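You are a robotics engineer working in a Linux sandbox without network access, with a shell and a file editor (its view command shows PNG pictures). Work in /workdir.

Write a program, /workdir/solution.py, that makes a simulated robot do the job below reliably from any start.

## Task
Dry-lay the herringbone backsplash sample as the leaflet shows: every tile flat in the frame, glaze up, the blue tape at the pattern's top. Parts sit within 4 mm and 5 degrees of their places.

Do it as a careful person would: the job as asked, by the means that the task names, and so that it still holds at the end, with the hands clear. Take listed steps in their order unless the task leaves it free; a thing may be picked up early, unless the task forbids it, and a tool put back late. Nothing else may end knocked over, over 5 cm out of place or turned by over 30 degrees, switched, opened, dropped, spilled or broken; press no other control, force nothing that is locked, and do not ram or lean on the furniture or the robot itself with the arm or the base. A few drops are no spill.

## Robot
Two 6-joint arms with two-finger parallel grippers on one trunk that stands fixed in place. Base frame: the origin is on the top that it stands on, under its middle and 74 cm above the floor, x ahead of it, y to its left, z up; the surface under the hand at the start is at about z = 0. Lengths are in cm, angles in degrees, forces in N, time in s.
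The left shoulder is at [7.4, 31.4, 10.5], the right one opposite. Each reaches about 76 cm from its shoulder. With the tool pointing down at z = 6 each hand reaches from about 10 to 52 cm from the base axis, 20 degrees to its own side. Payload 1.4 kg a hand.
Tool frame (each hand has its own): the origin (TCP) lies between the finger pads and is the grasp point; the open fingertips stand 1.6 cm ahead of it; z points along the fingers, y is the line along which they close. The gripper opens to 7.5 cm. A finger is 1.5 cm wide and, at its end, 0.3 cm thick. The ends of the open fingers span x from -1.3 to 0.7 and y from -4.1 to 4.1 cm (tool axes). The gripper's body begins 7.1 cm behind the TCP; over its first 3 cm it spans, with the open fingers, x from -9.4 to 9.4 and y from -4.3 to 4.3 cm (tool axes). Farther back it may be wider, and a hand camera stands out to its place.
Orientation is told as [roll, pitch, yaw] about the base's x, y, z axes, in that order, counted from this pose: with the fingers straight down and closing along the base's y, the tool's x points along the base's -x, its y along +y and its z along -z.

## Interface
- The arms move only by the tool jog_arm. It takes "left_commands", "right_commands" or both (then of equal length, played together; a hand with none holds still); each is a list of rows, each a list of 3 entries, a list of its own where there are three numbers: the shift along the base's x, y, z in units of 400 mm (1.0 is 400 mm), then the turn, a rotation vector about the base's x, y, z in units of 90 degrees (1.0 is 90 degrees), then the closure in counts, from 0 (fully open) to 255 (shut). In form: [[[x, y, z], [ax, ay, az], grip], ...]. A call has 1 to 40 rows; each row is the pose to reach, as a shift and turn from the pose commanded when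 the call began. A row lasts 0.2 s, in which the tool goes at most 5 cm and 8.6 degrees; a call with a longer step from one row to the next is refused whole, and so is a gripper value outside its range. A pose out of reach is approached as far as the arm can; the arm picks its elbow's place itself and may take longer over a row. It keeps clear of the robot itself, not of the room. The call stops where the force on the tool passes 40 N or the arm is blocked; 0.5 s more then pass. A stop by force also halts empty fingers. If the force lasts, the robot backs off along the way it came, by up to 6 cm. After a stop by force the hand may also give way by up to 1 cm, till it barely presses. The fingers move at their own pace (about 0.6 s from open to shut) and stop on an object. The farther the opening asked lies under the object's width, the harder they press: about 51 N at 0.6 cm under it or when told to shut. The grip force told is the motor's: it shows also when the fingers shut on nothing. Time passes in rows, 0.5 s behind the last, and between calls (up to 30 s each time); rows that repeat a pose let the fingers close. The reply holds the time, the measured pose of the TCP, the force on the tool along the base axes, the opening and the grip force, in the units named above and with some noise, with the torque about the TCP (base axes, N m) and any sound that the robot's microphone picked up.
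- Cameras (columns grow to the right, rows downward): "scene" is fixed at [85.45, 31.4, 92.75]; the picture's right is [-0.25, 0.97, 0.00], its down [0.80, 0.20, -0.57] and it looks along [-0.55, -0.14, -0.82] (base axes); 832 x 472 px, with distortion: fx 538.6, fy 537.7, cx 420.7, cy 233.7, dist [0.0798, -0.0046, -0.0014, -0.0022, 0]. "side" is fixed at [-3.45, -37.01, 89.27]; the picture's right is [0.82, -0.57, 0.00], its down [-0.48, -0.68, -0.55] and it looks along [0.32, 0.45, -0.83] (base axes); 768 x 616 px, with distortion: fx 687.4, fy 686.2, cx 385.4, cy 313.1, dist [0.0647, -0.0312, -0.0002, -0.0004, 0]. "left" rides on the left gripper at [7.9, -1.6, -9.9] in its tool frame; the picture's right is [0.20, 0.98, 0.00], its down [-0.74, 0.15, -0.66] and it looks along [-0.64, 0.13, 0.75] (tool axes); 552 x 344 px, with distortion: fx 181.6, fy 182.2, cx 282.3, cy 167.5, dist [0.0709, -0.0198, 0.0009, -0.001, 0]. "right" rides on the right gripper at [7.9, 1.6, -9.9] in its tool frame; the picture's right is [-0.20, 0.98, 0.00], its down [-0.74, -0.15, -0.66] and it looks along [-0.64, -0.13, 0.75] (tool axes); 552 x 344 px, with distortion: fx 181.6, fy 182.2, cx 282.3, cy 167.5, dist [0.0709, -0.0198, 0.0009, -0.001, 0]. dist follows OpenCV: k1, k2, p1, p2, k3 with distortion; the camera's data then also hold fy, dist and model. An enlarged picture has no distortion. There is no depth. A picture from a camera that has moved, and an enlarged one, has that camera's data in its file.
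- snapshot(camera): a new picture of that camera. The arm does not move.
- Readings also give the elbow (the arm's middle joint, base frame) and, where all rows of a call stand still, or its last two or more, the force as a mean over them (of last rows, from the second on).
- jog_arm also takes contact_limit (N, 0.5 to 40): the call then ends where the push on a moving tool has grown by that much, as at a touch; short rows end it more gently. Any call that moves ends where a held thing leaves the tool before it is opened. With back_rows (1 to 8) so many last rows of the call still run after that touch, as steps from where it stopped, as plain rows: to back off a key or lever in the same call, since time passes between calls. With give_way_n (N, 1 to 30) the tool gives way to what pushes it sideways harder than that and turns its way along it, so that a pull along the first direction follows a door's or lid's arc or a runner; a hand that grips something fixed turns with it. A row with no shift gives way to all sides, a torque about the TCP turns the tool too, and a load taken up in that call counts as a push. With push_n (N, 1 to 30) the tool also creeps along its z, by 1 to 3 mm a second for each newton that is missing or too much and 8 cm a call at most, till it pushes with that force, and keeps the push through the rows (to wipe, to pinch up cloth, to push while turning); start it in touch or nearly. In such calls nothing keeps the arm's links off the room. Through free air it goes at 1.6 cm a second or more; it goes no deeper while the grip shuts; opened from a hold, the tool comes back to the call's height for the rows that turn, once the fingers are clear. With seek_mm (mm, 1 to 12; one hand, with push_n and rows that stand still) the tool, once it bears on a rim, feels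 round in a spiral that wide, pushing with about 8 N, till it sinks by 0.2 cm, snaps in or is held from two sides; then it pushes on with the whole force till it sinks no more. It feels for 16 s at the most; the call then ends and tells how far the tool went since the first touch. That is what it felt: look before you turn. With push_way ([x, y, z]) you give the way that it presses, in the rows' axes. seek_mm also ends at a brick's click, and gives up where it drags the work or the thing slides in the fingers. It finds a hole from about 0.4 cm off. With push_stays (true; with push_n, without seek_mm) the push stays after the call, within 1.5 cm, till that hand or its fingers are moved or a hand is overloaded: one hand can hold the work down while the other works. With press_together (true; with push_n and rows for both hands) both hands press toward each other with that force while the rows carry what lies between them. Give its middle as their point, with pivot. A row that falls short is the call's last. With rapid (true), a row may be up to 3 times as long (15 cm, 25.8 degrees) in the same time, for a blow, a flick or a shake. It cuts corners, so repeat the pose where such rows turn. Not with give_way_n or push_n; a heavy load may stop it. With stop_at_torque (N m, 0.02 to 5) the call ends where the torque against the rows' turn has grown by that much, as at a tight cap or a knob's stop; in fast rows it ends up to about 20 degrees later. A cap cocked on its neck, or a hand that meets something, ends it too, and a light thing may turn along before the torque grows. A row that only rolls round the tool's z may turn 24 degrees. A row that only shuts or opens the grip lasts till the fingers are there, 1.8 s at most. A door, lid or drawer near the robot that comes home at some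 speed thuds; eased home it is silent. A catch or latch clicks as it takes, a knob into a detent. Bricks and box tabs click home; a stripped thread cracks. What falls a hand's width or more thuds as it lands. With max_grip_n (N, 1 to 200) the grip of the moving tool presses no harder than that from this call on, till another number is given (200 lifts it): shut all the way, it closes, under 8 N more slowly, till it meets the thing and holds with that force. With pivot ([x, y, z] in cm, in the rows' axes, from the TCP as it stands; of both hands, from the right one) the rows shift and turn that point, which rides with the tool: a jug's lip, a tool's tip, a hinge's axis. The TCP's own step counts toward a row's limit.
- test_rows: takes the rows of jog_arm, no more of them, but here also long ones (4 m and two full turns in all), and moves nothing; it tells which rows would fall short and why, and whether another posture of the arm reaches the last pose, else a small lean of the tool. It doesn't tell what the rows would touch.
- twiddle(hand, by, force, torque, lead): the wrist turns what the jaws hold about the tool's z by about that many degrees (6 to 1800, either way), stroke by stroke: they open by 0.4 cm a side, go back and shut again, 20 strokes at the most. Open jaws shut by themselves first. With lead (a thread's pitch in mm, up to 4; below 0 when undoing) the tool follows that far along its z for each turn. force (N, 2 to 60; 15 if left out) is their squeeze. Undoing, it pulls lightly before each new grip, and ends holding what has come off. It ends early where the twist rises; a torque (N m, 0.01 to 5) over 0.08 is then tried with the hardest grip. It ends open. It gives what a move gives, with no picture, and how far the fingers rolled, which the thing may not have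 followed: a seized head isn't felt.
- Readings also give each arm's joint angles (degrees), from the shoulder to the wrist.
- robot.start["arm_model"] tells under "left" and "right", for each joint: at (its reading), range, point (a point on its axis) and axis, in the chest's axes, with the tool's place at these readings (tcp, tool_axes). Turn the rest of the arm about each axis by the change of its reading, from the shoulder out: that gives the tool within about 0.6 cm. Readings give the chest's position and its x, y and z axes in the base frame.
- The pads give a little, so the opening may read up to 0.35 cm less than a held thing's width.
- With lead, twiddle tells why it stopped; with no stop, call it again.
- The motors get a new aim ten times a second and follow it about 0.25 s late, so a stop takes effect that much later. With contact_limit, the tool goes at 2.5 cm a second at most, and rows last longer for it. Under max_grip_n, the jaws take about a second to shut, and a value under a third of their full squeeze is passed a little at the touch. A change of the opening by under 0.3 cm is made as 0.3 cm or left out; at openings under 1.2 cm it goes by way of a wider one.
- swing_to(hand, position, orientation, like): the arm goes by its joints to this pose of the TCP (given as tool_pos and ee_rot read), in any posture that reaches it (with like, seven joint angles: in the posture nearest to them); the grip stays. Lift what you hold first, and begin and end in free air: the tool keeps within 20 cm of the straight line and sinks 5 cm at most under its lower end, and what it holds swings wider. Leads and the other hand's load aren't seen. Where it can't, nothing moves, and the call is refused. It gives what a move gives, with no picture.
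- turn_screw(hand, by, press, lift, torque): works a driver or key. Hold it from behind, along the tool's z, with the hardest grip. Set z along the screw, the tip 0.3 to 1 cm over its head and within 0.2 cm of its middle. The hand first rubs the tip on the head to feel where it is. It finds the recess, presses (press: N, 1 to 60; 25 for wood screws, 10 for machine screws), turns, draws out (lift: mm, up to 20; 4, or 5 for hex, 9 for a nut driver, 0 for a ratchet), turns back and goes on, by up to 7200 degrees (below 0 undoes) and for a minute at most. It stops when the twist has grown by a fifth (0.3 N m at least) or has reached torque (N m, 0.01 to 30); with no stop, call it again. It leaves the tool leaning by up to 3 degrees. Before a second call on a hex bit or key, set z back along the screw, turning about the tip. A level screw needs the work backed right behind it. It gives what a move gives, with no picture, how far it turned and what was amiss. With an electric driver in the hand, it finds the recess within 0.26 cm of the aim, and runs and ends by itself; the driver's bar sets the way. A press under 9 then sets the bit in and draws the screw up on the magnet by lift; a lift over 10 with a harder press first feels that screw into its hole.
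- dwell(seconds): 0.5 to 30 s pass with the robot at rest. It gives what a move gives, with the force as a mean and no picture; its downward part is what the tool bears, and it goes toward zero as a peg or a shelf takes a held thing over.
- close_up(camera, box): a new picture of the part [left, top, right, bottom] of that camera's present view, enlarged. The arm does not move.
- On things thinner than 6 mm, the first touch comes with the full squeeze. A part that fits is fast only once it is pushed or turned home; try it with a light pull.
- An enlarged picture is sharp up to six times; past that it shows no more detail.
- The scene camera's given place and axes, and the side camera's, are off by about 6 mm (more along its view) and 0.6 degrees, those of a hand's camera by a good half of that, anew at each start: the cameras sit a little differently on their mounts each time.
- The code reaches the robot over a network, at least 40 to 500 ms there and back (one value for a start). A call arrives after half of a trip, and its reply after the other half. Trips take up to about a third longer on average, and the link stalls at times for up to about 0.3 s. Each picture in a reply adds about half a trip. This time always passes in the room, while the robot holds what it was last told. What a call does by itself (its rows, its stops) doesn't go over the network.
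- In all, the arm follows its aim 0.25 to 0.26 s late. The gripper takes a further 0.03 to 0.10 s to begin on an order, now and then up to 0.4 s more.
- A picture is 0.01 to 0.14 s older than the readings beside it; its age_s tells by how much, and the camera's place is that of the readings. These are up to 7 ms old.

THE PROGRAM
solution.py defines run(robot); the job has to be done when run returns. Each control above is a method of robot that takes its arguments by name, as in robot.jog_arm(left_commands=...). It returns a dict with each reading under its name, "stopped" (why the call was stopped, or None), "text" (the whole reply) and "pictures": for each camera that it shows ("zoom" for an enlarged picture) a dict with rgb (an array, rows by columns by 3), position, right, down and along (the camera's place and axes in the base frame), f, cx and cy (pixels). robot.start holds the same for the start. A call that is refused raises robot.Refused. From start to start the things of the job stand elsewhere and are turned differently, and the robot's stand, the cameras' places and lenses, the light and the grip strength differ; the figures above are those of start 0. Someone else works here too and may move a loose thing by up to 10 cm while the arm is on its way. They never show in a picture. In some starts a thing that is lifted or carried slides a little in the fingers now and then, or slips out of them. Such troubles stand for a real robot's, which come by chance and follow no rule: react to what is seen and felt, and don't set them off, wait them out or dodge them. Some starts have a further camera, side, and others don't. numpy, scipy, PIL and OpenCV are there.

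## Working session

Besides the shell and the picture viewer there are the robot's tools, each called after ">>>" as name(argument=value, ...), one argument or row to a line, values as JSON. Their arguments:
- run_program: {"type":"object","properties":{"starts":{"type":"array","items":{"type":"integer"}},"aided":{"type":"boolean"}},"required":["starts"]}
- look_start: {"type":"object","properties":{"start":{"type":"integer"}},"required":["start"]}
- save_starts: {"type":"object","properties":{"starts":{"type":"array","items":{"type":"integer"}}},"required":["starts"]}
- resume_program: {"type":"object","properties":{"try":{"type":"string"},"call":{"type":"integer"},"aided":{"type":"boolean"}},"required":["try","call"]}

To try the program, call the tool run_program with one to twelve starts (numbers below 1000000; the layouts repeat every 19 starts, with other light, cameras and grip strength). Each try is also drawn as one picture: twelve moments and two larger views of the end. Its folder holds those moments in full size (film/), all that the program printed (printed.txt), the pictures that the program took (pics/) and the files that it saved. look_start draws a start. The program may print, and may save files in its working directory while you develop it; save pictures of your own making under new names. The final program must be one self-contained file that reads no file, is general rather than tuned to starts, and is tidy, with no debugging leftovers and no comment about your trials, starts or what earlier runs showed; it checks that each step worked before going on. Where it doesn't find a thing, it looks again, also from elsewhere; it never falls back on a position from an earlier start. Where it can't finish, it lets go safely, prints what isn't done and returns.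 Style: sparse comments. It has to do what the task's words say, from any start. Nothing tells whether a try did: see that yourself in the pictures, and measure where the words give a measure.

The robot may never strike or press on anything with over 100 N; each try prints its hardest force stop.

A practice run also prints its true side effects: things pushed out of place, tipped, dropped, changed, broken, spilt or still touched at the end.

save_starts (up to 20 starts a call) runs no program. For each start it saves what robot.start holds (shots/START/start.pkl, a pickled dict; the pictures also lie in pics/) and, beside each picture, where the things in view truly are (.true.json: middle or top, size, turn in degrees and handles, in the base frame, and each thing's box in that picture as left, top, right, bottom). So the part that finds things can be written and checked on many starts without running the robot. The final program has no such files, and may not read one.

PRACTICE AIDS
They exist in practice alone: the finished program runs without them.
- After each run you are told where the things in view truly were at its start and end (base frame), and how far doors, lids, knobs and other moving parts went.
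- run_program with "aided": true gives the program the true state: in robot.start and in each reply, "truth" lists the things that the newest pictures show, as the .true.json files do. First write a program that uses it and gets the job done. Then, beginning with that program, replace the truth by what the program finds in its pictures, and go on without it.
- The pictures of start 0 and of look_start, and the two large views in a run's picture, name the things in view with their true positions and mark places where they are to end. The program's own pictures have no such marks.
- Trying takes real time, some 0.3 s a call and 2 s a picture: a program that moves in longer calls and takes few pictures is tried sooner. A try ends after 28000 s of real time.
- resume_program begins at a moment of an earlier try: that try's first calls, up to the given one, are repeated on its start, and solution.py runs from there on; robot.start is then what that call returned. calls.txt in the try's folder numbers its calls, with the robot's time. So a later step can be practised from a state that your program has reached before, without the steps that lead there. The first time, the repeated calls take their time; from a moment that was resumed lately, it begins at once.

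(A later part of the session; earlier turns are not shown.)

```bash
cd /workdir; mkdir -p viz; python3 -c "
import json,glob
for s in range(19):
    seen={}
    for f in sorted(glob.glob(f'shots/{s}/pics/*.true.json')):
        for t in json.load(open(f))['things']:
            seen[(t['name'],tuple(t['centre']))]=t
    print('START',s,len(seen),[f.split('_')[-1][:-10] for f in sorted(glob.glob(f'shots/{s}/pics/*.true.json'))])
    for k,t in sorted(seen.items(),key=lambda kv:(kv[0][0],kv[1]['size'])):
        print('   ',t['name'],t['centre'],t['size'],t['yaw'],t['tilt'], {k:v for k,v in t.items() if k not in ('name','centre','size','yaw','tilt','foot_top_z','box')} or '')
"
```

```text
START 0 16 ['left', 'right', 'scene', 'side']
    teal cut tile [35.3, -20.6, 1.4] [6.1, 4.8, 1.0] 140.0 0 
    teal cut tile [41.5, 0.1, 1.4] [7.2, 4.8, 1.0] -90.0 0 
    teal cut tile [46.4, -11.7, 1.4] [7.2, 4.8, 1.0] -98.0 0 
    teal cut tile [13.7, -2.0, 1.4] [11.1, 4.8, 1.0] -149.0 0 
    teal cut tile [33.5, -2.4, 1.4] [12.2, 4.8, 1.0] -90.0 0 
    teal cut tile [15.3, 43.4, 1.4] [12.2, 4.8, 1.0] 55.0 0 
    teal triangle tile [37.1, 57.4, 1.4] [4.7, 4.7, 1.0] 107.0 0 
    teal triangle tile [48.9, 53.1, 0.9] [7.1, 3.6, 1.0] -140.0 18 
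    teal triangle tile [14.2, -16.3, 1.4] [7.1, 3.6, 1.0] 153.0 0 
    tile parts board [29.5, 19.5, 0.5] [88.0, 35.0, 0.9] -90.0 0 
    tile sample frame [29.5, 19.5, 2.1] [25.0, 28.5, 2.3] -90.0 0 
    white cut tile [41.5, 40.2, 1.4] [9.7, 4.8, 1.0] -90.0 0 
    white cut tile [33.5, 42.7, 1.4] [14.7, 4.8, 1.0] -90.0 0 
    white triangle tile [23.1, 60.5, 1.4] [4.7, 4.7, 1.0] -31.0 0 
    white whole tile [25.5, 42.7, 1.4] [14.8, 4.8, 1.0] -90.0 0 
    white whole tile [25.5, -3.7, 1.4] [14.8, 4.8, 1.0] -90.0 0 
START 1 16 ['left', 'right', 'scene', 'side']
    teal cut tile [40.3, -27.1, 1.4] [6.1, 4.8, 1.0] 9.0 0 
    teal cut tile [46.5, -4.9, 1.4] [7.2, 4.8, 1.0] -90.0 0 
    teal cut tile [46.5, -15.3, 1.4] [7.2, 4.8, 1.0] -90.0 0 
    teal cut tile [22.5, -6.8, 1.4] [11.1, 4.8, 1.0] -90.0 0 
    teal cut tile [38.5, -7.4, 1.4] [12.2, 4.8, 1.0] -90.0 0 
    teal cut tile [17.7, 37.1, 1.4] [12.2, 4.8, 1.0] -67.0 0 
    teal triangle tile [43.6, 52.7, 1.4] [4.7, 4.7, 1.0] 135.0 0 
    teal triangle tile [53.9, 48.3, 0.9] [7.1, 3.6, 1.0] -114.0 18 
    teal triangle tile [18.5, -21.7, 1.4] [7.1, 3.6, 1.0] 91.0 0 
    tile parts board [34.5, 14.5, 0.5] [88.0, 35.0, 0.9] -90.0 0 
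    tile sample frame [34.5, 14.5, 2.1] [25.0, 28.5, 2.3] -90.0 0 
    white cut tile [46.5, 35.2, 1.4] [9.7, 4.8, 1.0] -90.0 0 
    white cut tile [38.5, 37.7, 1.4] [14.7, 4.8, 1.0] -90.0 0 
    white triangle tile [24.2, 58.6, 1.4] [4.7, 4.7, 1.0] 60.0 0 
    white whole tile [30.5, 37.7, 1.4] [14.8, 4.8, 1.0] -90.0 0 
    white whole tile [30.5, -8.7, 1.4] [14.8, 4.8, 1.0] -90.0 0 
START 2 16 ['left', 'right', 'scene', 'side']
    teal cut tile [33.5, -19.7, 1.4] [6.1, 4.8, 1.0] -90.0 0 
    teal cut tile [41.5, -4.9, 1.4] [7.2, 4.8, 1.0] -90.0 0 
    teal cut tile [43.8, -17.1, 1.4] [7.2, 4.8, 1.0] -90.0 0 
    teal cut tile [15.1, -5.2, 1.4] [11.1, 4.8, 1.0] 103.0 0 
    teal cut tile [33.5, -7.4, 1.4] [12.2, 4.8, 1.0] -90.0 0 
    teal cut tile [13.4, 42.1, 1.4] [12.2, 4.8, 1.0] -81.0 0 
    teal triangle tile [30.6, 57.6, 1.4] [4.7, 4.7, 1.0] -43.0 0 
    teal triangle tile [48.8, 51.9, 0.9] [7.1, 3.6, 1.0] -120.0 19 
    teal triangle tile [-2.1, -14.6, 0.5] [7.1, 3.6, 1.0] 171.0 0 
    tile parts board [29.5, 14.5, 0.5] [88.0, 35.0, 0.9] -90.0 0 
    tile sample frame [29.5, 14.5, 2.1] [25.0, 28.5, 2.3] -90.0 0 
    white cut tile [41.5, 35.2, 1.4] [9.7, 4.8, 1.0] -90.0 0 
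    white cut tile [33.5, 37.7, 1.4] [14.7, 4.8, 1.0] -90.0 0 
    white triangle tile [18.4, 55.2, 1.4] [4.7, 4.7, 1.0] -13.0 0 
    white whole tile [23.8, 40.9, 1.4] [14.8, 4.8, 1.0] 119.0 0 
    white whole tile [25.5, -8.7, 1.4] [14.8, 4.8, 1.0] -90.0 0 
START 3 16 ['left', 'right', 'scene', 'side']
    teal cut tile [38.5, -19.7, 1.4] [6.1, 4.8, 1.0] -90.0 0 
    teal cut tile [46.5, -4.9, 1.4] [7.2, 4.8, 1.0] -90.0 0 
    teal cut tile [46.5, -15.3, 1.4] [7.2, 4.8, 1.0] -90.0 0 
    teal cut tile [22.5, -6.8, 1.4] [11.1, 4.8, 1.0] -90.0 0 
    teal cut tile [38.5, -7.4, 1.4] [12.2, 4.8, 1.0] -90.0 0 
    teal cut tile [20.4, 36.1, 1.4] [12.2, 4.8, 1.0] 52.0 0 
    teal triangle tile [36.2, 57.4, 1.4] [4.7, 4.7, 1.0] -132.0 0 
    teal triangle tile [46.8, 56.5, 1.4] [7.1, 3.6, 1.0] 178.0 0 
    teal triangle tile [24.7, -26.0, 1.4] [7.1, 3.6, 1.0] -156.0 0 
    tile parts board [34.5, 14.5, 0.5] [88.0, 35.0, 0.9] -90.0 0 
    tile sample frame [34.5, 14.5, 2.1] [25.0, 28.5, 2.3] -90.0 0 
    white cut tile [46.5, 35.2, 1.4] [9.7, 4.8, 1.0] -90.0 0 
    white cut tile [38.5, 37.7, 1.4] [14.7, 4.8, 1.0] -90.0 0 
    white triangle tile [7.5, 43.2, 0.5] [4.7, 4.7, 1.0] -73.0 0 
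    white whole tile [30.6, 40.4, 1.4] [14.8, 4.8, 1.0] 94.0 0 
    white whole tile [30.5, -8.7, 1.4] [14.8, 4.8, 1.0] -90.0 0 
START 4 16 ['left', 'right', 'scene', 'side']
    black bar pull [23.0, 55.0, 8.5] [15.6, 3.6, 1.1] -95.0 1 
    teal cut tile [36.3, -66.8, 1.4] [6.1, 4.8, 1.0] -178.0 0 
    teal cut tile [45.8, -44.5, 1.4] [7.2, 4.8, 1.0] -89.0 0 
    teal cut tile [45.9, -55.0, 1.4] [7.2, 4.8, 1.0] -89.0 0 
    teal cut tile [18.5, -42.5, 1.4] [11.1, 4.8, 1.0] -3.0 0 
    teal cut tile [37.8, -47.1, 1.4] [12.2, 4.8, 1.0] -89.0 0 
    teal cut tile [21.2, -3.5, 1.4] [12.2, 4.8, 1.0] -89.0 0 
    teal triangle tile [37.1, 10.8, 1.4] [4.7, 4.7, 1.0] -89.0 0 
    teal triangle tile [46.1, 11.5, 1.4] [7.1, 3.6, 1.0] -122.0 0 
    teal triangle tile [19.0, -66.5, 1.4] [7.1, 3.6, 1.0] 127.0 0 
    tile sample frame [33.5, -25.3, 2.1] [25.0, 28.5, 2.3] -89.0 0 
    white cut tile [45.3, -4.5, 1.4] [9.7, 4.8, 1.0] -89.0 0 
    white cut tile [37.2, -2.1, 1.4] [14.7, 4.8, 1.0] -89.0 0 
    white triangle tile [24.6, 19.1, 1.4] [4.7, 4.7, 1.0] 125.0 0 
    white whole tile [29.2, -2.1, 1.4] [14.8, 4.8, 1.0] -89.0 0 
    white whole tile [29.8, -48.6, 1.4] [14.8, 4.8, 1.0] -89.0 0 
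START 5 16 ['left', 'right', 'scene', 'side']
    teal cut tile [38.5, -19.7, 1.4] [6.1, 4.8, 1.0] -90.0 0 
    teal cut tile [46.5, -4.9, 1.4] [7.2, 4.8, 1.0] -90.0 0 
    teal cut tile [46.5, -15.3, 1.4] [7.2, 4.8, 1.0] -90.0 0 
    teal cut tile [15.3, -2.2, 1.1] [11.1, 4.8, 1.0] -103.0 10 
    teal cut tile [38.5, -7.4, 1.4] [12.2, 4.8, 1.0] -90.0 0 
    teal cut tile [20.1, 35.9, 1.4] [12.2, 4.8, 1.0] -124.0 0 
    teal triangle tile [37.4, 59.4, 1.4] [4.7, 4.7, 1.0] -130.0 0 
    teal triangle tile [53.3, 51.0, 1.0] [7.1, 3.6, 1.0] -112.0 19 
    teal triangle tile [23.7, -23.7, 1.4] [7.1, 3.6, 1.0] 41.0 0 
    tile parts board [34.5, 14.5, 0.5] [88.0, 35.0, 0.9] -90.0 0 
    tile sample frame [34.5, 14.5, 2.1] [25.0, 28.5, 2.3] -90.0 0 
    white cut tile [46.5, 35.2, 1.4] [9.7, 4.8, 1.0] -90.0 0 
    white cut tile [38.5, 37.7, 1.4] [14.7, 4.8, 1.0] -90.0 0 
    white triangle tile [21.6, 58.3, 1.5] [4.7, 4.7, 1.0] -87.0 27 
    white whole tile [30.5, 37.7, 1.4] [14.8, 4.8, 1.0] -90.0 0 
    white whole tile [30.5, -8.7, 1.4] [14.8, 4.8, 1.0] -90.0 0 
START 6 16 ['left', 'right', 'scene', 'side']
    black bar pull [23.0, 55.0, 8.5] [15.6, 3.6, 1.1] -95.0 1 
    teal cut tile [38.5, -59.7, 1.4] [6.1, 4.8, 1.0] -90.0 0 
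    teal cut tile [46.5, -44.9, 1.4] [7.2, 4.8, 1.0] -90.0 0 
    teal cut tile [46.5, -55.3, 1.4] [7.2, 4.8, 1.0] -90.0 0 
    teal cut tile [16.5, -44.2, 1.4] [11.1, 4.8, 1.0] -28.0 0 
    teal cut tile [38.5, -47.4, 1.4] [12.2, 4.8, 1.0] -90.0 0 
    teal cut tile [22.5, -3.6, 1.4] [12.2, 4.8, 1.0] -90.0 0 
    teal triangle tile [40.4, 16.6, 1.4] [4.7, 4.7, 1.0] 77.0 0 
    teal triangle tile [47.6, 16.5, 1.4] [7.1, 3.6, 1.0] 103.0 0 
    teal triangle tile [23.8, -61.4, 1.4] [7.1, 3.6, 1.0] 136.0 0 
    tile sample frame [34.5, -25.5, 2.1] [25.0, 28.5, 2.3] -90.0 0 
    white cut tile [46.5, -4.8, 1.4] [9.7, 4.8, 1.0] -90.0 0 
    white cut tile [38.5, -2.3, 1.4] [14.7, 4.8, 1.0] -90.0 0 
    white triangle tile [26.4, 9.9, 1.4] [4.7, 4.7, 1.0] -74.0 0 
    white whole tile [30.5, -2.3, 1.4] [14.8, 4.8, 1.0] -90.0 0 
    white whole tile [30.5, -48.7, 1.4] [14.8, 4.8, 1.0] -90.0 0 
START 7 16 ['left', 'right', 'scene', 'side']
    teal cut tile [36.9, -27.3, 1.4] [6.1, 4.8, 1.0] -114.0 0 
    teal cut tile [46.5, -4.9, 1.4] [7.2, 4.8, 1.0] -90.0 0 
    teal cut tile [49.8, -16.2, 1.4] [7.2, 4.8, 1.0] -144.0 0 
    teal cut tile [22.5, -6.8, 1.4] [11.1, 4.8, 1.0] -90.0 0 
    teal cut tile [38.5, -7.4, 1.4] [12.2, 4.8, 1.0] -90.0 0 
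    teal cut tile [16.7, 37.3, 1.3] [12.2, 4.8, 1.0] -80.0 15 
    teal triangle tile [37.2, 58.2, 1.4] [4.7, 4.7, 1.0] -153.0 0 
    teal triangle tile [49.6, 46.4, 1.4] [7.1, 3.6, 1.0] -165.0 0 
    teal triangle tile [20.9, -24.8, 1.4] [7.1, 3.6, 1.0] -79.0 0 
    tile parts board [34.5, 14.5, 0.5] [88.0, 35.0, 0.9] -90.0 0 
    tile sample frame [34.5, 14.5, 2.1] [25.0, 28.5, 2.3] -90.0 0 
    white cut tile [46.5, 35.2, 1.4] [9.7, 4.8, 1.0] -90.0 0 
    white cut tile [38.5, 37.7, 1.4] [14.7, 4.8, 1.0] -90.0 0 
    white triangle tile [19.0, 55.0, 1.4] [4.7, 4.7, 1.0] -19.0 0 
    white whole tile [30.5, 37.7, 1.4] [14.8, 4.8, 1.0] -90.0 0 
    white whole tile [30.5, -8.7, 1.4] [14.8, 4.8, 1.0] -90.0 0 
START 8 16 ['left', 'right', 'scene', 'side']
    teal cut tile [35.1, -25.3, 1.4] [6.1, 4.8, 1.0] 141.0 0 
    teal cut tile [43.5, -3.9, 1.4] [7.2, 4.8, 1.0] -91.0 0 
    teal cut tile [47.6, -14.5, 1.4] [7.2, 4.8, 1.0] -175.0 0 
    teal cut tile [19.5, -5.3, 1.4] [11.1, 4.8, 1.0] -91.0 0 
    teal cut tile [35.5, -6.2, 1.4] [12.2, 4.8, 1.0] -91.0 0 
    teal cut tile [20.4, 37.9, 1.4] [12.2, 4.8, 1.0] -91.0 0 
    teal triangle tile [35.6, 55.2, 1.4] [4.7, 4.7, 1.0] 156.0 0 
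    teal triangle tile [49.5, 52.0, 1.4] [7.1, 3.6, 1.0] 53.0 0 
    teal triangle tile [22.1, -24.1, 1.4] [7.1, 3.6, 1.0] -173.0 0 
    tile parts board [31.9, 15.8, 0.5] [88.0, 35.0, 0.9] -91.0 0 
    tile sample frame [31.9, 15.8, 2.1] [25.0, 28.5, 2.3] -91.0 0 
    white cut tile [44.4, 36.2, 1.4] [9.7, 4.8, 1.0] -91.0 0 
    white cut tile [36.4, 38.8, 1.4] [14.7, 4.8, 1.0] -91.0 0 
    white triangle tile [25.8, 52.0, 1.4] [4.7, 4.7, 1.0] -17.0 0 
    white whole tile [28.4, 39.1, 1.4] [14.8, 4.8, 1.0] -91.0 0 
    white whole tile [27.5, -7.4, 1.4] [14.8, 4.8, 1.0] -91.0 0 
START 9 16 ['left', 'right', 'scene', 'side']
    black bar pull [23.0, 55.0, 8.5] [15.6, 3.6, 1.1] -95.0 1 
    teal cut tile [38.5, -59.7, 1.4] [6.1, 4.8, 1.0] -90.0 0 
    teal cut tile [46.5, -44.9, 1.4] [7.2, 4.8, 1.0] -90.0 0 
    teal cut tile [48.1, -56.9, 1.4] [7.2, 4.8, 1.0] -125.0 0 
    teal cut tile [19.1, -45.5, 1.4] [11.1, 4.8, 1.0] -47.0 0 
    teal cut tile [38.5, -47.4, 1.4] [12.2, 4.8, 1.0] -90.0 0 
    teal cut tile [22.5, -3.6, 1.4] [12.2, 4.8, 1.0] -90.0 0 
    teal triangle tile [40.6, 15.7, 1.4] [4.7, 4.7, 1.0] 104.0 0 
    teal triangle tile [54.2, 11.1, 0.8] [7.1, 3.6, 1.0] -147.0 17 
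    teal triangle tile [18.2, -62.5, 1.4] [7.1, 3.6, 1.0] 27.0 0 
    tile sample frame [34.5, -25.5, 2.1] [25.0, 28.5, 2.3] -90.0 0 
    white cut tile [46.5, -4.8, 1.4] [9.7, 4.8, 1.0] -90.0 0 
    white cut tile [38.5, -2.3, 1.4] [14.7, 4.8, 1.0] -90.0 0 
    white triangle tile [29.4, 18.0, 1.4] [4.7, 4.7, 1.0] 107.0 0 
    white whole tile [30.5, -2.3, 1.4] [14.8, 4.8, 1.0] -90.0 0 
    white whole tile [30.5, -48.7, 1.4] [14.8, 4.8, 1.0] -90.0 0 
START 10 16 ['left', 'right', 'scene', 'side']
    teal cut tile [36.7, -21.4, 1.4] [6.1, 4.8, 1.0] -73.0 0 
    teal cut tile [41.5, 0.1, 1.4] [7.2, 4.8, 1.0] -90.0 0 
    teal cut tile [47.7, -11.0, 1.4] [7.2, 4.8, 1.0] 43.0 0 
    teal cut tile [14.4, -2.1, 1.4] [11.1, 4.8, 1.0] 95.0 0 
    teal cut tile [33.5, -2.4, 1.4] [12.2, 4.8, 1.0] -90.0 0 
    teal cut tile [17.5, 41.4, 1.4] [12.2, 4.8, 1.0] -90.0 0 
    teal triangle tile [36.6, 60.1, 1.4] [4.7, 4.7, 1.0] 6.0 0 
    teal triangle tile [46.0, 54.6, 1.4] [7.1, 3.6, 1.0] 50.0 0 
    teal triangle tile [13.8, -16.0, 1.4] [7.1, 3.6, 1.0] -60.0 0 
    tile parts board [29.5, 19.5, 0.5] [88.0, 35.0, 0.9] -90.0 0 
    tile sample frame [29.5, 19.5, 2.1] [25.0, 28.5, 2.3] -90.0 0 
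    white cut tile [41.5, 40.2, 1.4] [9.7, 4.8, 1.0] -90.0 0 
    white cut tile [33.5, 42.7, 1.4] [14.7, 4.8, 1.0] -90.0 0 
    white triangle tile [18.3, 54.7, 1.4] [4.7, 4.7, 1.0] 141.0 0 
    white whole tile [25.5, 42.7, 1.4] [14.8, 4.8, 1.0] -90.0 0 
    white whole tile [25.5, -3.7, 1.4] [14.8, 4.8, 1.0] -90.0 0 
START 11 16 ['left', 'right', 'scene', 'side']
    teal cut tile [36.8, -22.4, 1.4] [6.1, 4.8, 1.0] -30.0 0 
    teal cut tile [46.5, -4.9, 1.4] [7.2, 4.8, 1.0] -90.0 0 
    teal cut tile [49.4, -14.5, 1.4] [7.2, 4.8, 1.0] 124.0 0 
    teal cut tile [22.5, -6.8, 1.4] [11.1, 4.8, 1.0] -90.0 0 
    teal cut tile [38.5, -7.4, 1.4] [12.2, 4.8, 1.0] -90.0 0 
    teal cut tile [19.8, 38.3, 1.4] [12.2, 4.8, 1.0] 28.0 0 
    teal triangle tile [42.7, 55.1, 1.4] [4.7, 4.7, 1.0] -69.0 0 
    teal triangle tile [50.1, 44.6, 1.4] [7.1, 3.6, 1.0] 163.0 0 
    teal triangle tile [24.1, -21.3, 1.4] [7.1, 3.6, 1.0] -30.0 0 
    tile parts board [34.5, 14.5, 0.5] [88.0, 35.0, 0.9] -90.0 0 
    tile sample frame [34.5, 14.5, 2.1] [25.0, 28.5, 2.3] -90.0 0 
    white cut tile [46.5, 35.2, 1.4] [9.7, 4.8, 1.0] -90.0 0 
    white cut tile [38.5, 37.7, 1.4] [14.7, 4.8, 1.0] -90.0 0 
    white triangle tile [21.1, 54.3, 1.4] [4.7, 4.7, 1.0] 173.0 0 
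    white whole tile [30.5, 37.7, 1.4] [14.8, 4.8, 1.0] -90.0 0 
    white whole tile [30.5, -8.7, 1.4] [14.8, 4.8, 1.0] -90.0 0 
START 12 16 ['left', 'right', 'scene', 'side']
    teal cut tile [41.8, -62.5, 1.4] [6.1, 4.8, 1.0] 155.0 0 
    teal cut tile [46.5, -44.9, 1.4] [7.2, 4.8, 1.0] -90.0 0 
    teal cut tile [51.3, -57.8, 1.4] [7.2, 4.8, 1.0] -98.0 0 
    teal cut tile [19.8, -46.8, 1.4] [11.1, 4.8, 1.0] 152.0 0 
    teal cut tile [38.5, -47.4, 1.4] [12.2, 4.8, 1.0] -90.0 0 
    teal cut tile [10.0, -9.8, 0.5] [12.2, 4.8, 1.0] -61.0 0 
    teal triangle tile [38.5, 13.1, 1.4] [4.7, 4.7, 1.0] -168.0 0 
    teal triangle tile [46.5, 6.8, 1.4] [7.1, 3.6, 1.0] -90.0 0 
    teal triangle tile [21.6, -63.6, 1.4] [7.1, 3.6, 1.0] -168.0 0 
    tile parts board [34.5, -25.5, 0.5] [88.0, 35.0, 0.9] -90.0 0 
    tile sample frame [34.5, -25.5, 2.1] [25.0, 28.5, 2.3] -90.0 0 
    white cut tile [46.5, -4.8, 1.4] [9.7, 4.8, 1.0] -90.0 0 
    white cut tile [38.5, -2.3, 1.4] [14.7, 4.8, 1.0] -90.0 0 
    white triangle tile [23.5, 18.5, 1.4] [4.7, 4.7, 1.0] 47.0 0 
    white whole tile [30.5, -2.3, 1.4] [14.8, 4.8, 1.0] -90.0 0 
    white whole tile [30.5, -48.7, 1.4] [14.8, 4.8, 1.0] -90.0 0 
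START 13 16 ['left', 'right', 'scene', 'side']
    teal cut tile [38.5, -59.7, 1.4] [6.1, 4.8, 1.0] -90.0 0 
    teal cut tile [46.5, -44.9, 1.4] [7.2, 4.8, 1.0] -90.0 0 
    teal cut tile [49.4, -57.4, 1.4] [7.2, 4.8, 1.0] -130.0 0 
    teal cut tile [15.8, -42.4, 1.2] [11.1, 4.8, 1.0] 0.0 8 
    teal cut tile [38.5, -47.4, 1.4] [12.2, 4.8, 1.0] -90.0 0 
    teal cut tile [22.5, -3.6, 1.4] [12.2, 4.8, 1.0] -90.0 0 
    teal triangle tile [41.7, 15.4, 1.4] [4.7, 4.7, 1.0] -170.0 0 
    teal triangle tile [52.5, 7.7, 1.4] [7.1, 3.6, 1.0] 79.0 35 
    teal triangle tile [18.0, -59.4, 1.4] [7.1, 3.6, 1.0] -114.0 0 
    tile parts board [34.5, -25.5, 0.5] [88.0, 35.0, 0.9] -90.0 0 
    tile sample frame [34.5, -25.5, 2.1] [25.0, 28.5, 2.3] -90.0 0 
    white cut tile [46.5, -4.8, 1.4] [9.7, 4.8, 1.0] -90.0 0 
    white cut tile [38.5, -2.3, 1.4] [14.7, 4.8, 1.0] -90.0 0 
    white triangle tile [30.0, 13.9, 1.4] [4.7, 4.7, 1.0] 48.0 0 
    white whole tile [30.5, -2.3, 1.4] [14.8, 4.8, 1.0] -90.0 0 
    white whole tile [30.5, -48.7, 1.4] [14.8, 4.8, 1.0] -90.0 0 
START 14 16 ['left', 'right', 'scene', 'side']
    teal cut tile [37.7, -25.6, 1.4] [6.1, 4.8, 1.0] 87.0 0 
    teal cut tile [46.5, -4.9, 1.4] [7.2, 4.8, 1.0] -90.0 0 
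    teal cut tile [46.5, -15.3, 1.4] [7.2, 4.8, 1.0] -90.0 0 
    teal cut tile [15.0, -5.7, 1.2] [11.1, 4.8, 1.0] -132.0 7 
    teal cut tile [38.5, -7.4, 1.4] [12.2, 4.8, 1.0] -90.0 0 
    teal cut tile [18.5, 36.0, 1.4] [12.2, 4.8, 1.0] -116.0 0 
    teal triangle tile [35.4, 58.4, 1.4] [4.7, 4.7, 1.0] -54.0 0 
    teal triangle tile [45.9, 57.8, 1.4] [7.1, 3.6, 1.0] -32.0 0 
    teal triangle tile [19.9, -20.7, 1.4] [7.1, 3.6, 1.0] 167.0 0 
    tile parts board [34.5, 14.5, 0.5] [88.0, 35.0, 0.9] -90.0 0 
    tile sample frame [34.5, 14.5, 2.1] [25.0, 28.5, 2.3] -90.0 0 
    white cut tile [46.5, 35.2, 1.4] [9.7, 4.8, 1.0] -90.0 0 
    white cut tile [38.5, 37.7, 1.4] [14.7, 4.8, 1.0] -90.0 0 
    white triangle tile [10.2, 48.0, 0.5] [4.7, 4.7, 1.0] 107.0 0 
    white whole tile [30.5, 37.7, 1.4] [14.8, 4.8, 1.0] -90.0 0 
    white whole tile [30.5, -8.7, 1.4] [14.8, 4.8, 1.0] -90.0 0 
START 15 16 ['left', 'right', 'scene', 'side']
    teal cut tile [43.8, -25.4, 1.4] [6.1, 4.8, 1.0] 44.0 0 
    teal cut tile [46.5, -4.9, 1.4] [7.2, 4.8, 1.0] -90.0 0 
    teal cut tile [53.1, -16.4, 1.1] [7.2, 4.8, 1.0] -102.0 16 
    teal cut tile [22.5, -6.8, 1.4] [11.1, 4.8, 1.0] -90.0 0 
    teal cut tile [38.5, -7.4, 1.4] [12.2, 4.8, 1.0] -90.0 0 
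    teal cut tile [22.5, 36.4, 1.4] [12.2, 4.8, 1.0] -90.0 0 
    teal triangle tile [40.2, 56.4, 1.4] [4.7, 4.7, 1.0] 28.0 0 
    teal triangle tile [50.3, 54.8, 1.4] [7.1, 3.6, 1.0] 31.0 0 
    teal triangle tile [17.1, -19.0, 1.4] [7.1, 3.6, 1.0] 96.0 0 
    tile parts board [34.5, 14.5, 0.5] [88.0, 35.0, 0.9] -90.0 0 
    tile sample frame [34.5, 14.5, 2.1] [25.0, 28.5, 2.3] -90.0 0 
    white cut tile [46.5, 35.2, 1.4] [9.7, 4.8, 1.0] -90.0 0 
    white cut tile [38.5, 37.7, 1.4] [14.7, 4.8, 1.0] -90.0 0 
    white triangle tile [24.7, 51.8, 1.4] [4.7, 4.7, 1.0] -72.0 0 
    white whole tile [30.5, 37.7, 1.4] [14.8, 4.8, 1.0] -90.0 0 
    white whole tile [30.5, -8.7, 1.4] [14.8, 4.8, 1.0] -90.0 0 
START 16 16 ['left', 'right', 'scene', 'side']
    teal cut tile [38.5, -19.7, 1.4] [6.1, 4.8, 1.0] -90.0 0 
    teal cut tile [46.5, -4.9, 1.4] [7.2, 4.8, 1.0] -90.0 0 
    teal cut tile [46.5, -15.3, 1.4] [7.2, 4.8, 1.0] -90.0 0 
    teal cut tile [22.5, -6.8, 1.4] [11.1, 4.8, 1.0] -90.0 0 
    teal cut tile [38.5, -7.4, 1.4] [12.2, 4.8, 1.0] -90.0 0 
    teal cut tile [18.5, 40.6, 1.4] [12.2, 4.8, 1.0] 158.0 0 
    teal triangle tile [42.3, 55.2, 1.4] [4.7, 4.7, 1.0] 76.0 0 
    teal triangle tile [52.5, 53.0, 1.3] [7.1, 3.6, 1.0] 99.0 31 
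    teal triangle tile [13.7, -19.5, 0.5] [7.1, 3.6, 1.0] -168.0 0 
    tile parts board [34.5, 14.5, 0.5] [88.0, 35.0, 0.9] -90.0 0 
    tile sample frame [34.5, 14.5, 2.1] [25.0, 28.5, 2.3] -90.0 0 
    white cut tile [46.5, 35.2, 1.4] [9.7, 4.8, 1.0] -90.0 0 
    white cut tile [38.5, 37.7, 1.4] [14.7, 4.8, 1.0] -90.0 0 
    white triangle tile [21.4, 57.6, 1.4] [4.7, 4.7, 1.0] 155.0 0 
    white whole tile [30.5, 37.7, 1.4] [14.8, 4.8, 1.0] -90.0 0 
    white whole tile [30.5, -8.7, 1.4] [14.8, 4.8, 1.0] -90.0 0 
START 17 16 ['left', 'right', 'scene', 'side']
    teal cut tile [36.5, -23.0, 1.4] [6.1, 4.8, 1.0] 67.0 0 
    teal cut tile [45.3, -4.3, 1.4] [7.2, 4.8, 1.0] -90.0 0 
    teal cut tile [51.2, -15.7, 1.4] [7.2, 4.8, 1.0] 77.0 0 
    teal cut tile [21.3, -6.1, 1.4] [11.1, 4.8, 1.0] -90.0 0 
    teal cut tile [37.3, -6.7, 1.4] [12.2, 4.8, 1.0] -90.0 0 
    teal cut tile [18.1, 40.1, 1.4] [12.2, 4.8, 1.0] 92.0 0 
    teal triangle tile [41.8, 58.6, 1.4] [4.7, 4.7, 1.0] -107.0 0 
    teal triangle tile [52.9, 51.2, 0.9] [7.1, 3.6, 1.0] -68.0 20 
    teal triangle tile [25.2, -23.9, 1.4] [7.1, 3.6, 1.0] -163.0 0 
    tile parts board [33.4, 15.2, 0.5] [88.0, 35.0, 0.9] -90.0 0 
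    tile sample frame [33.4, 15.2, 2.1] [25.0, 28.5, 2.3] -90.0 0 
    white cut tile [45.6, 35.8, 1.4] [9.7, 4.8, 1.0] -90.0 0 
    white cut tile [37.6, 38.3, 1.4] [14.7, 4.8, 1.0] -90.0 0 
    white triangle tile [23.5, 56.2, 1.4] [4.7, 4.7, 1.0] 162.0 0 
    white whole tile [29.6, 38.5, 1.4] [14.8, 4.8, 1.0] -90.0 0 
    white whole tile [29.3, -8.0, 1.4] [14.8, 4.8, 1.0] -90.0 0 
START 18 16 ['left', 'right', 'scene', 'side']
    black bar pull [23.0, 55.0, 8.5] [15.6, 3.6, 1.1] -95.0 1 
    teal cut tile [37.2, -66.3, 1.4] [6.1, 4.8, 1.0] 89.0 0 
    teal cut tile [46.5, -44.9, 1.4] [7.2, 4.8, 1.0] -90.0 0 
    teal cut tile [46.5, -55.3, 1.4] [7.2, 4.8, 1.0] -90.0 0 
    teal cut tile [19.7, -44.4, 1.4] [11.1, 4.8, 1.0] -152.0 0 
    teal cut tile [38.5, -47.4, 1.4] [12.2, 4.8, 1.0] -90.0 0 
    teal cut tile [22.5, -3.6, 1.4] [12.2, 4.8, 1.0] -90.0 0 
    teal triangle tile [43.3, 16.5, 1.4] [4.7, 4.7, 1.0] 45.0 0 
    teal triangle tile [54.0, 5.2, 0.5] [7.1, 3.6, 1.0] -92.0 0 
    teal triangle tile [3.6, -45.2, 0.5] [7.1, 3.6, 1.0] -76.0 0 
    tile sample frame [34.5, -25.5, 2.1] [25.0, 28.5, 2.3] -90.0 0 
    white cut tile [46.5, -4.8, 1.4] [9.7, 4.8, 1.0] -90.0 0 
    white cut tile [38.5, -2.3, 1.4] [14.7, 4.8, 1.0] -90.0 0 
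    white triangle tile [28.5, 18.6, 1.4] [4.7, 4.7, 1.0] 151.0 0 
    white whole tile [30.5, -2.3, 1.4] [14.8, 4.8, 1.0] -90.0 0 
    white whole tile [30.5, -48.7, 1.4] [14.8, 4.8, 1.0] -90.0 0 
```

```bash
cd /workdir; python3 -c "
import cv2,numpy as np
ims=[cv2.imread(f'shots/{s}/pics/000_scene.png') for s in range(19)]
print([i.shape for i in ims])
ims=[cv2.resize(i,(832,472)) for i in ims]+[np.zeros((472,832,3),np.uint8)]*5
for k in range(4):
    g=ims[k*6:k*6+6]
    cv2.imwrite(f'viz/scenes{k}.png',np.vstack([np.hstack(g[i*2:i*2+2]) for i in range(3)]))
im=cv2.imread('shots/0/pics/000_side.png')
cv2.imwrite('viz/leaf.png',cv2.resize(im[0:330,360:660],None,fx=4,fy=4,interpolation=cv2.INTER_CUBIC))
"
```

```text
[(472, 832, 3), (472, 832, 3), (472, 832, 3), (472, 832, 3), (472, 832, 3), (472, 832, 3), (472, 832, 3), (472, 832, 3), (472, 832, 3), (472, 832, 3), (472, 832, 3), (472, 832, 3), (472, 832, 3), (472, 832, 3), (472, 832, 3), (472, 832, 3), (472, 832, 3), (472, 832, 3), (472, 832, 3)]
```

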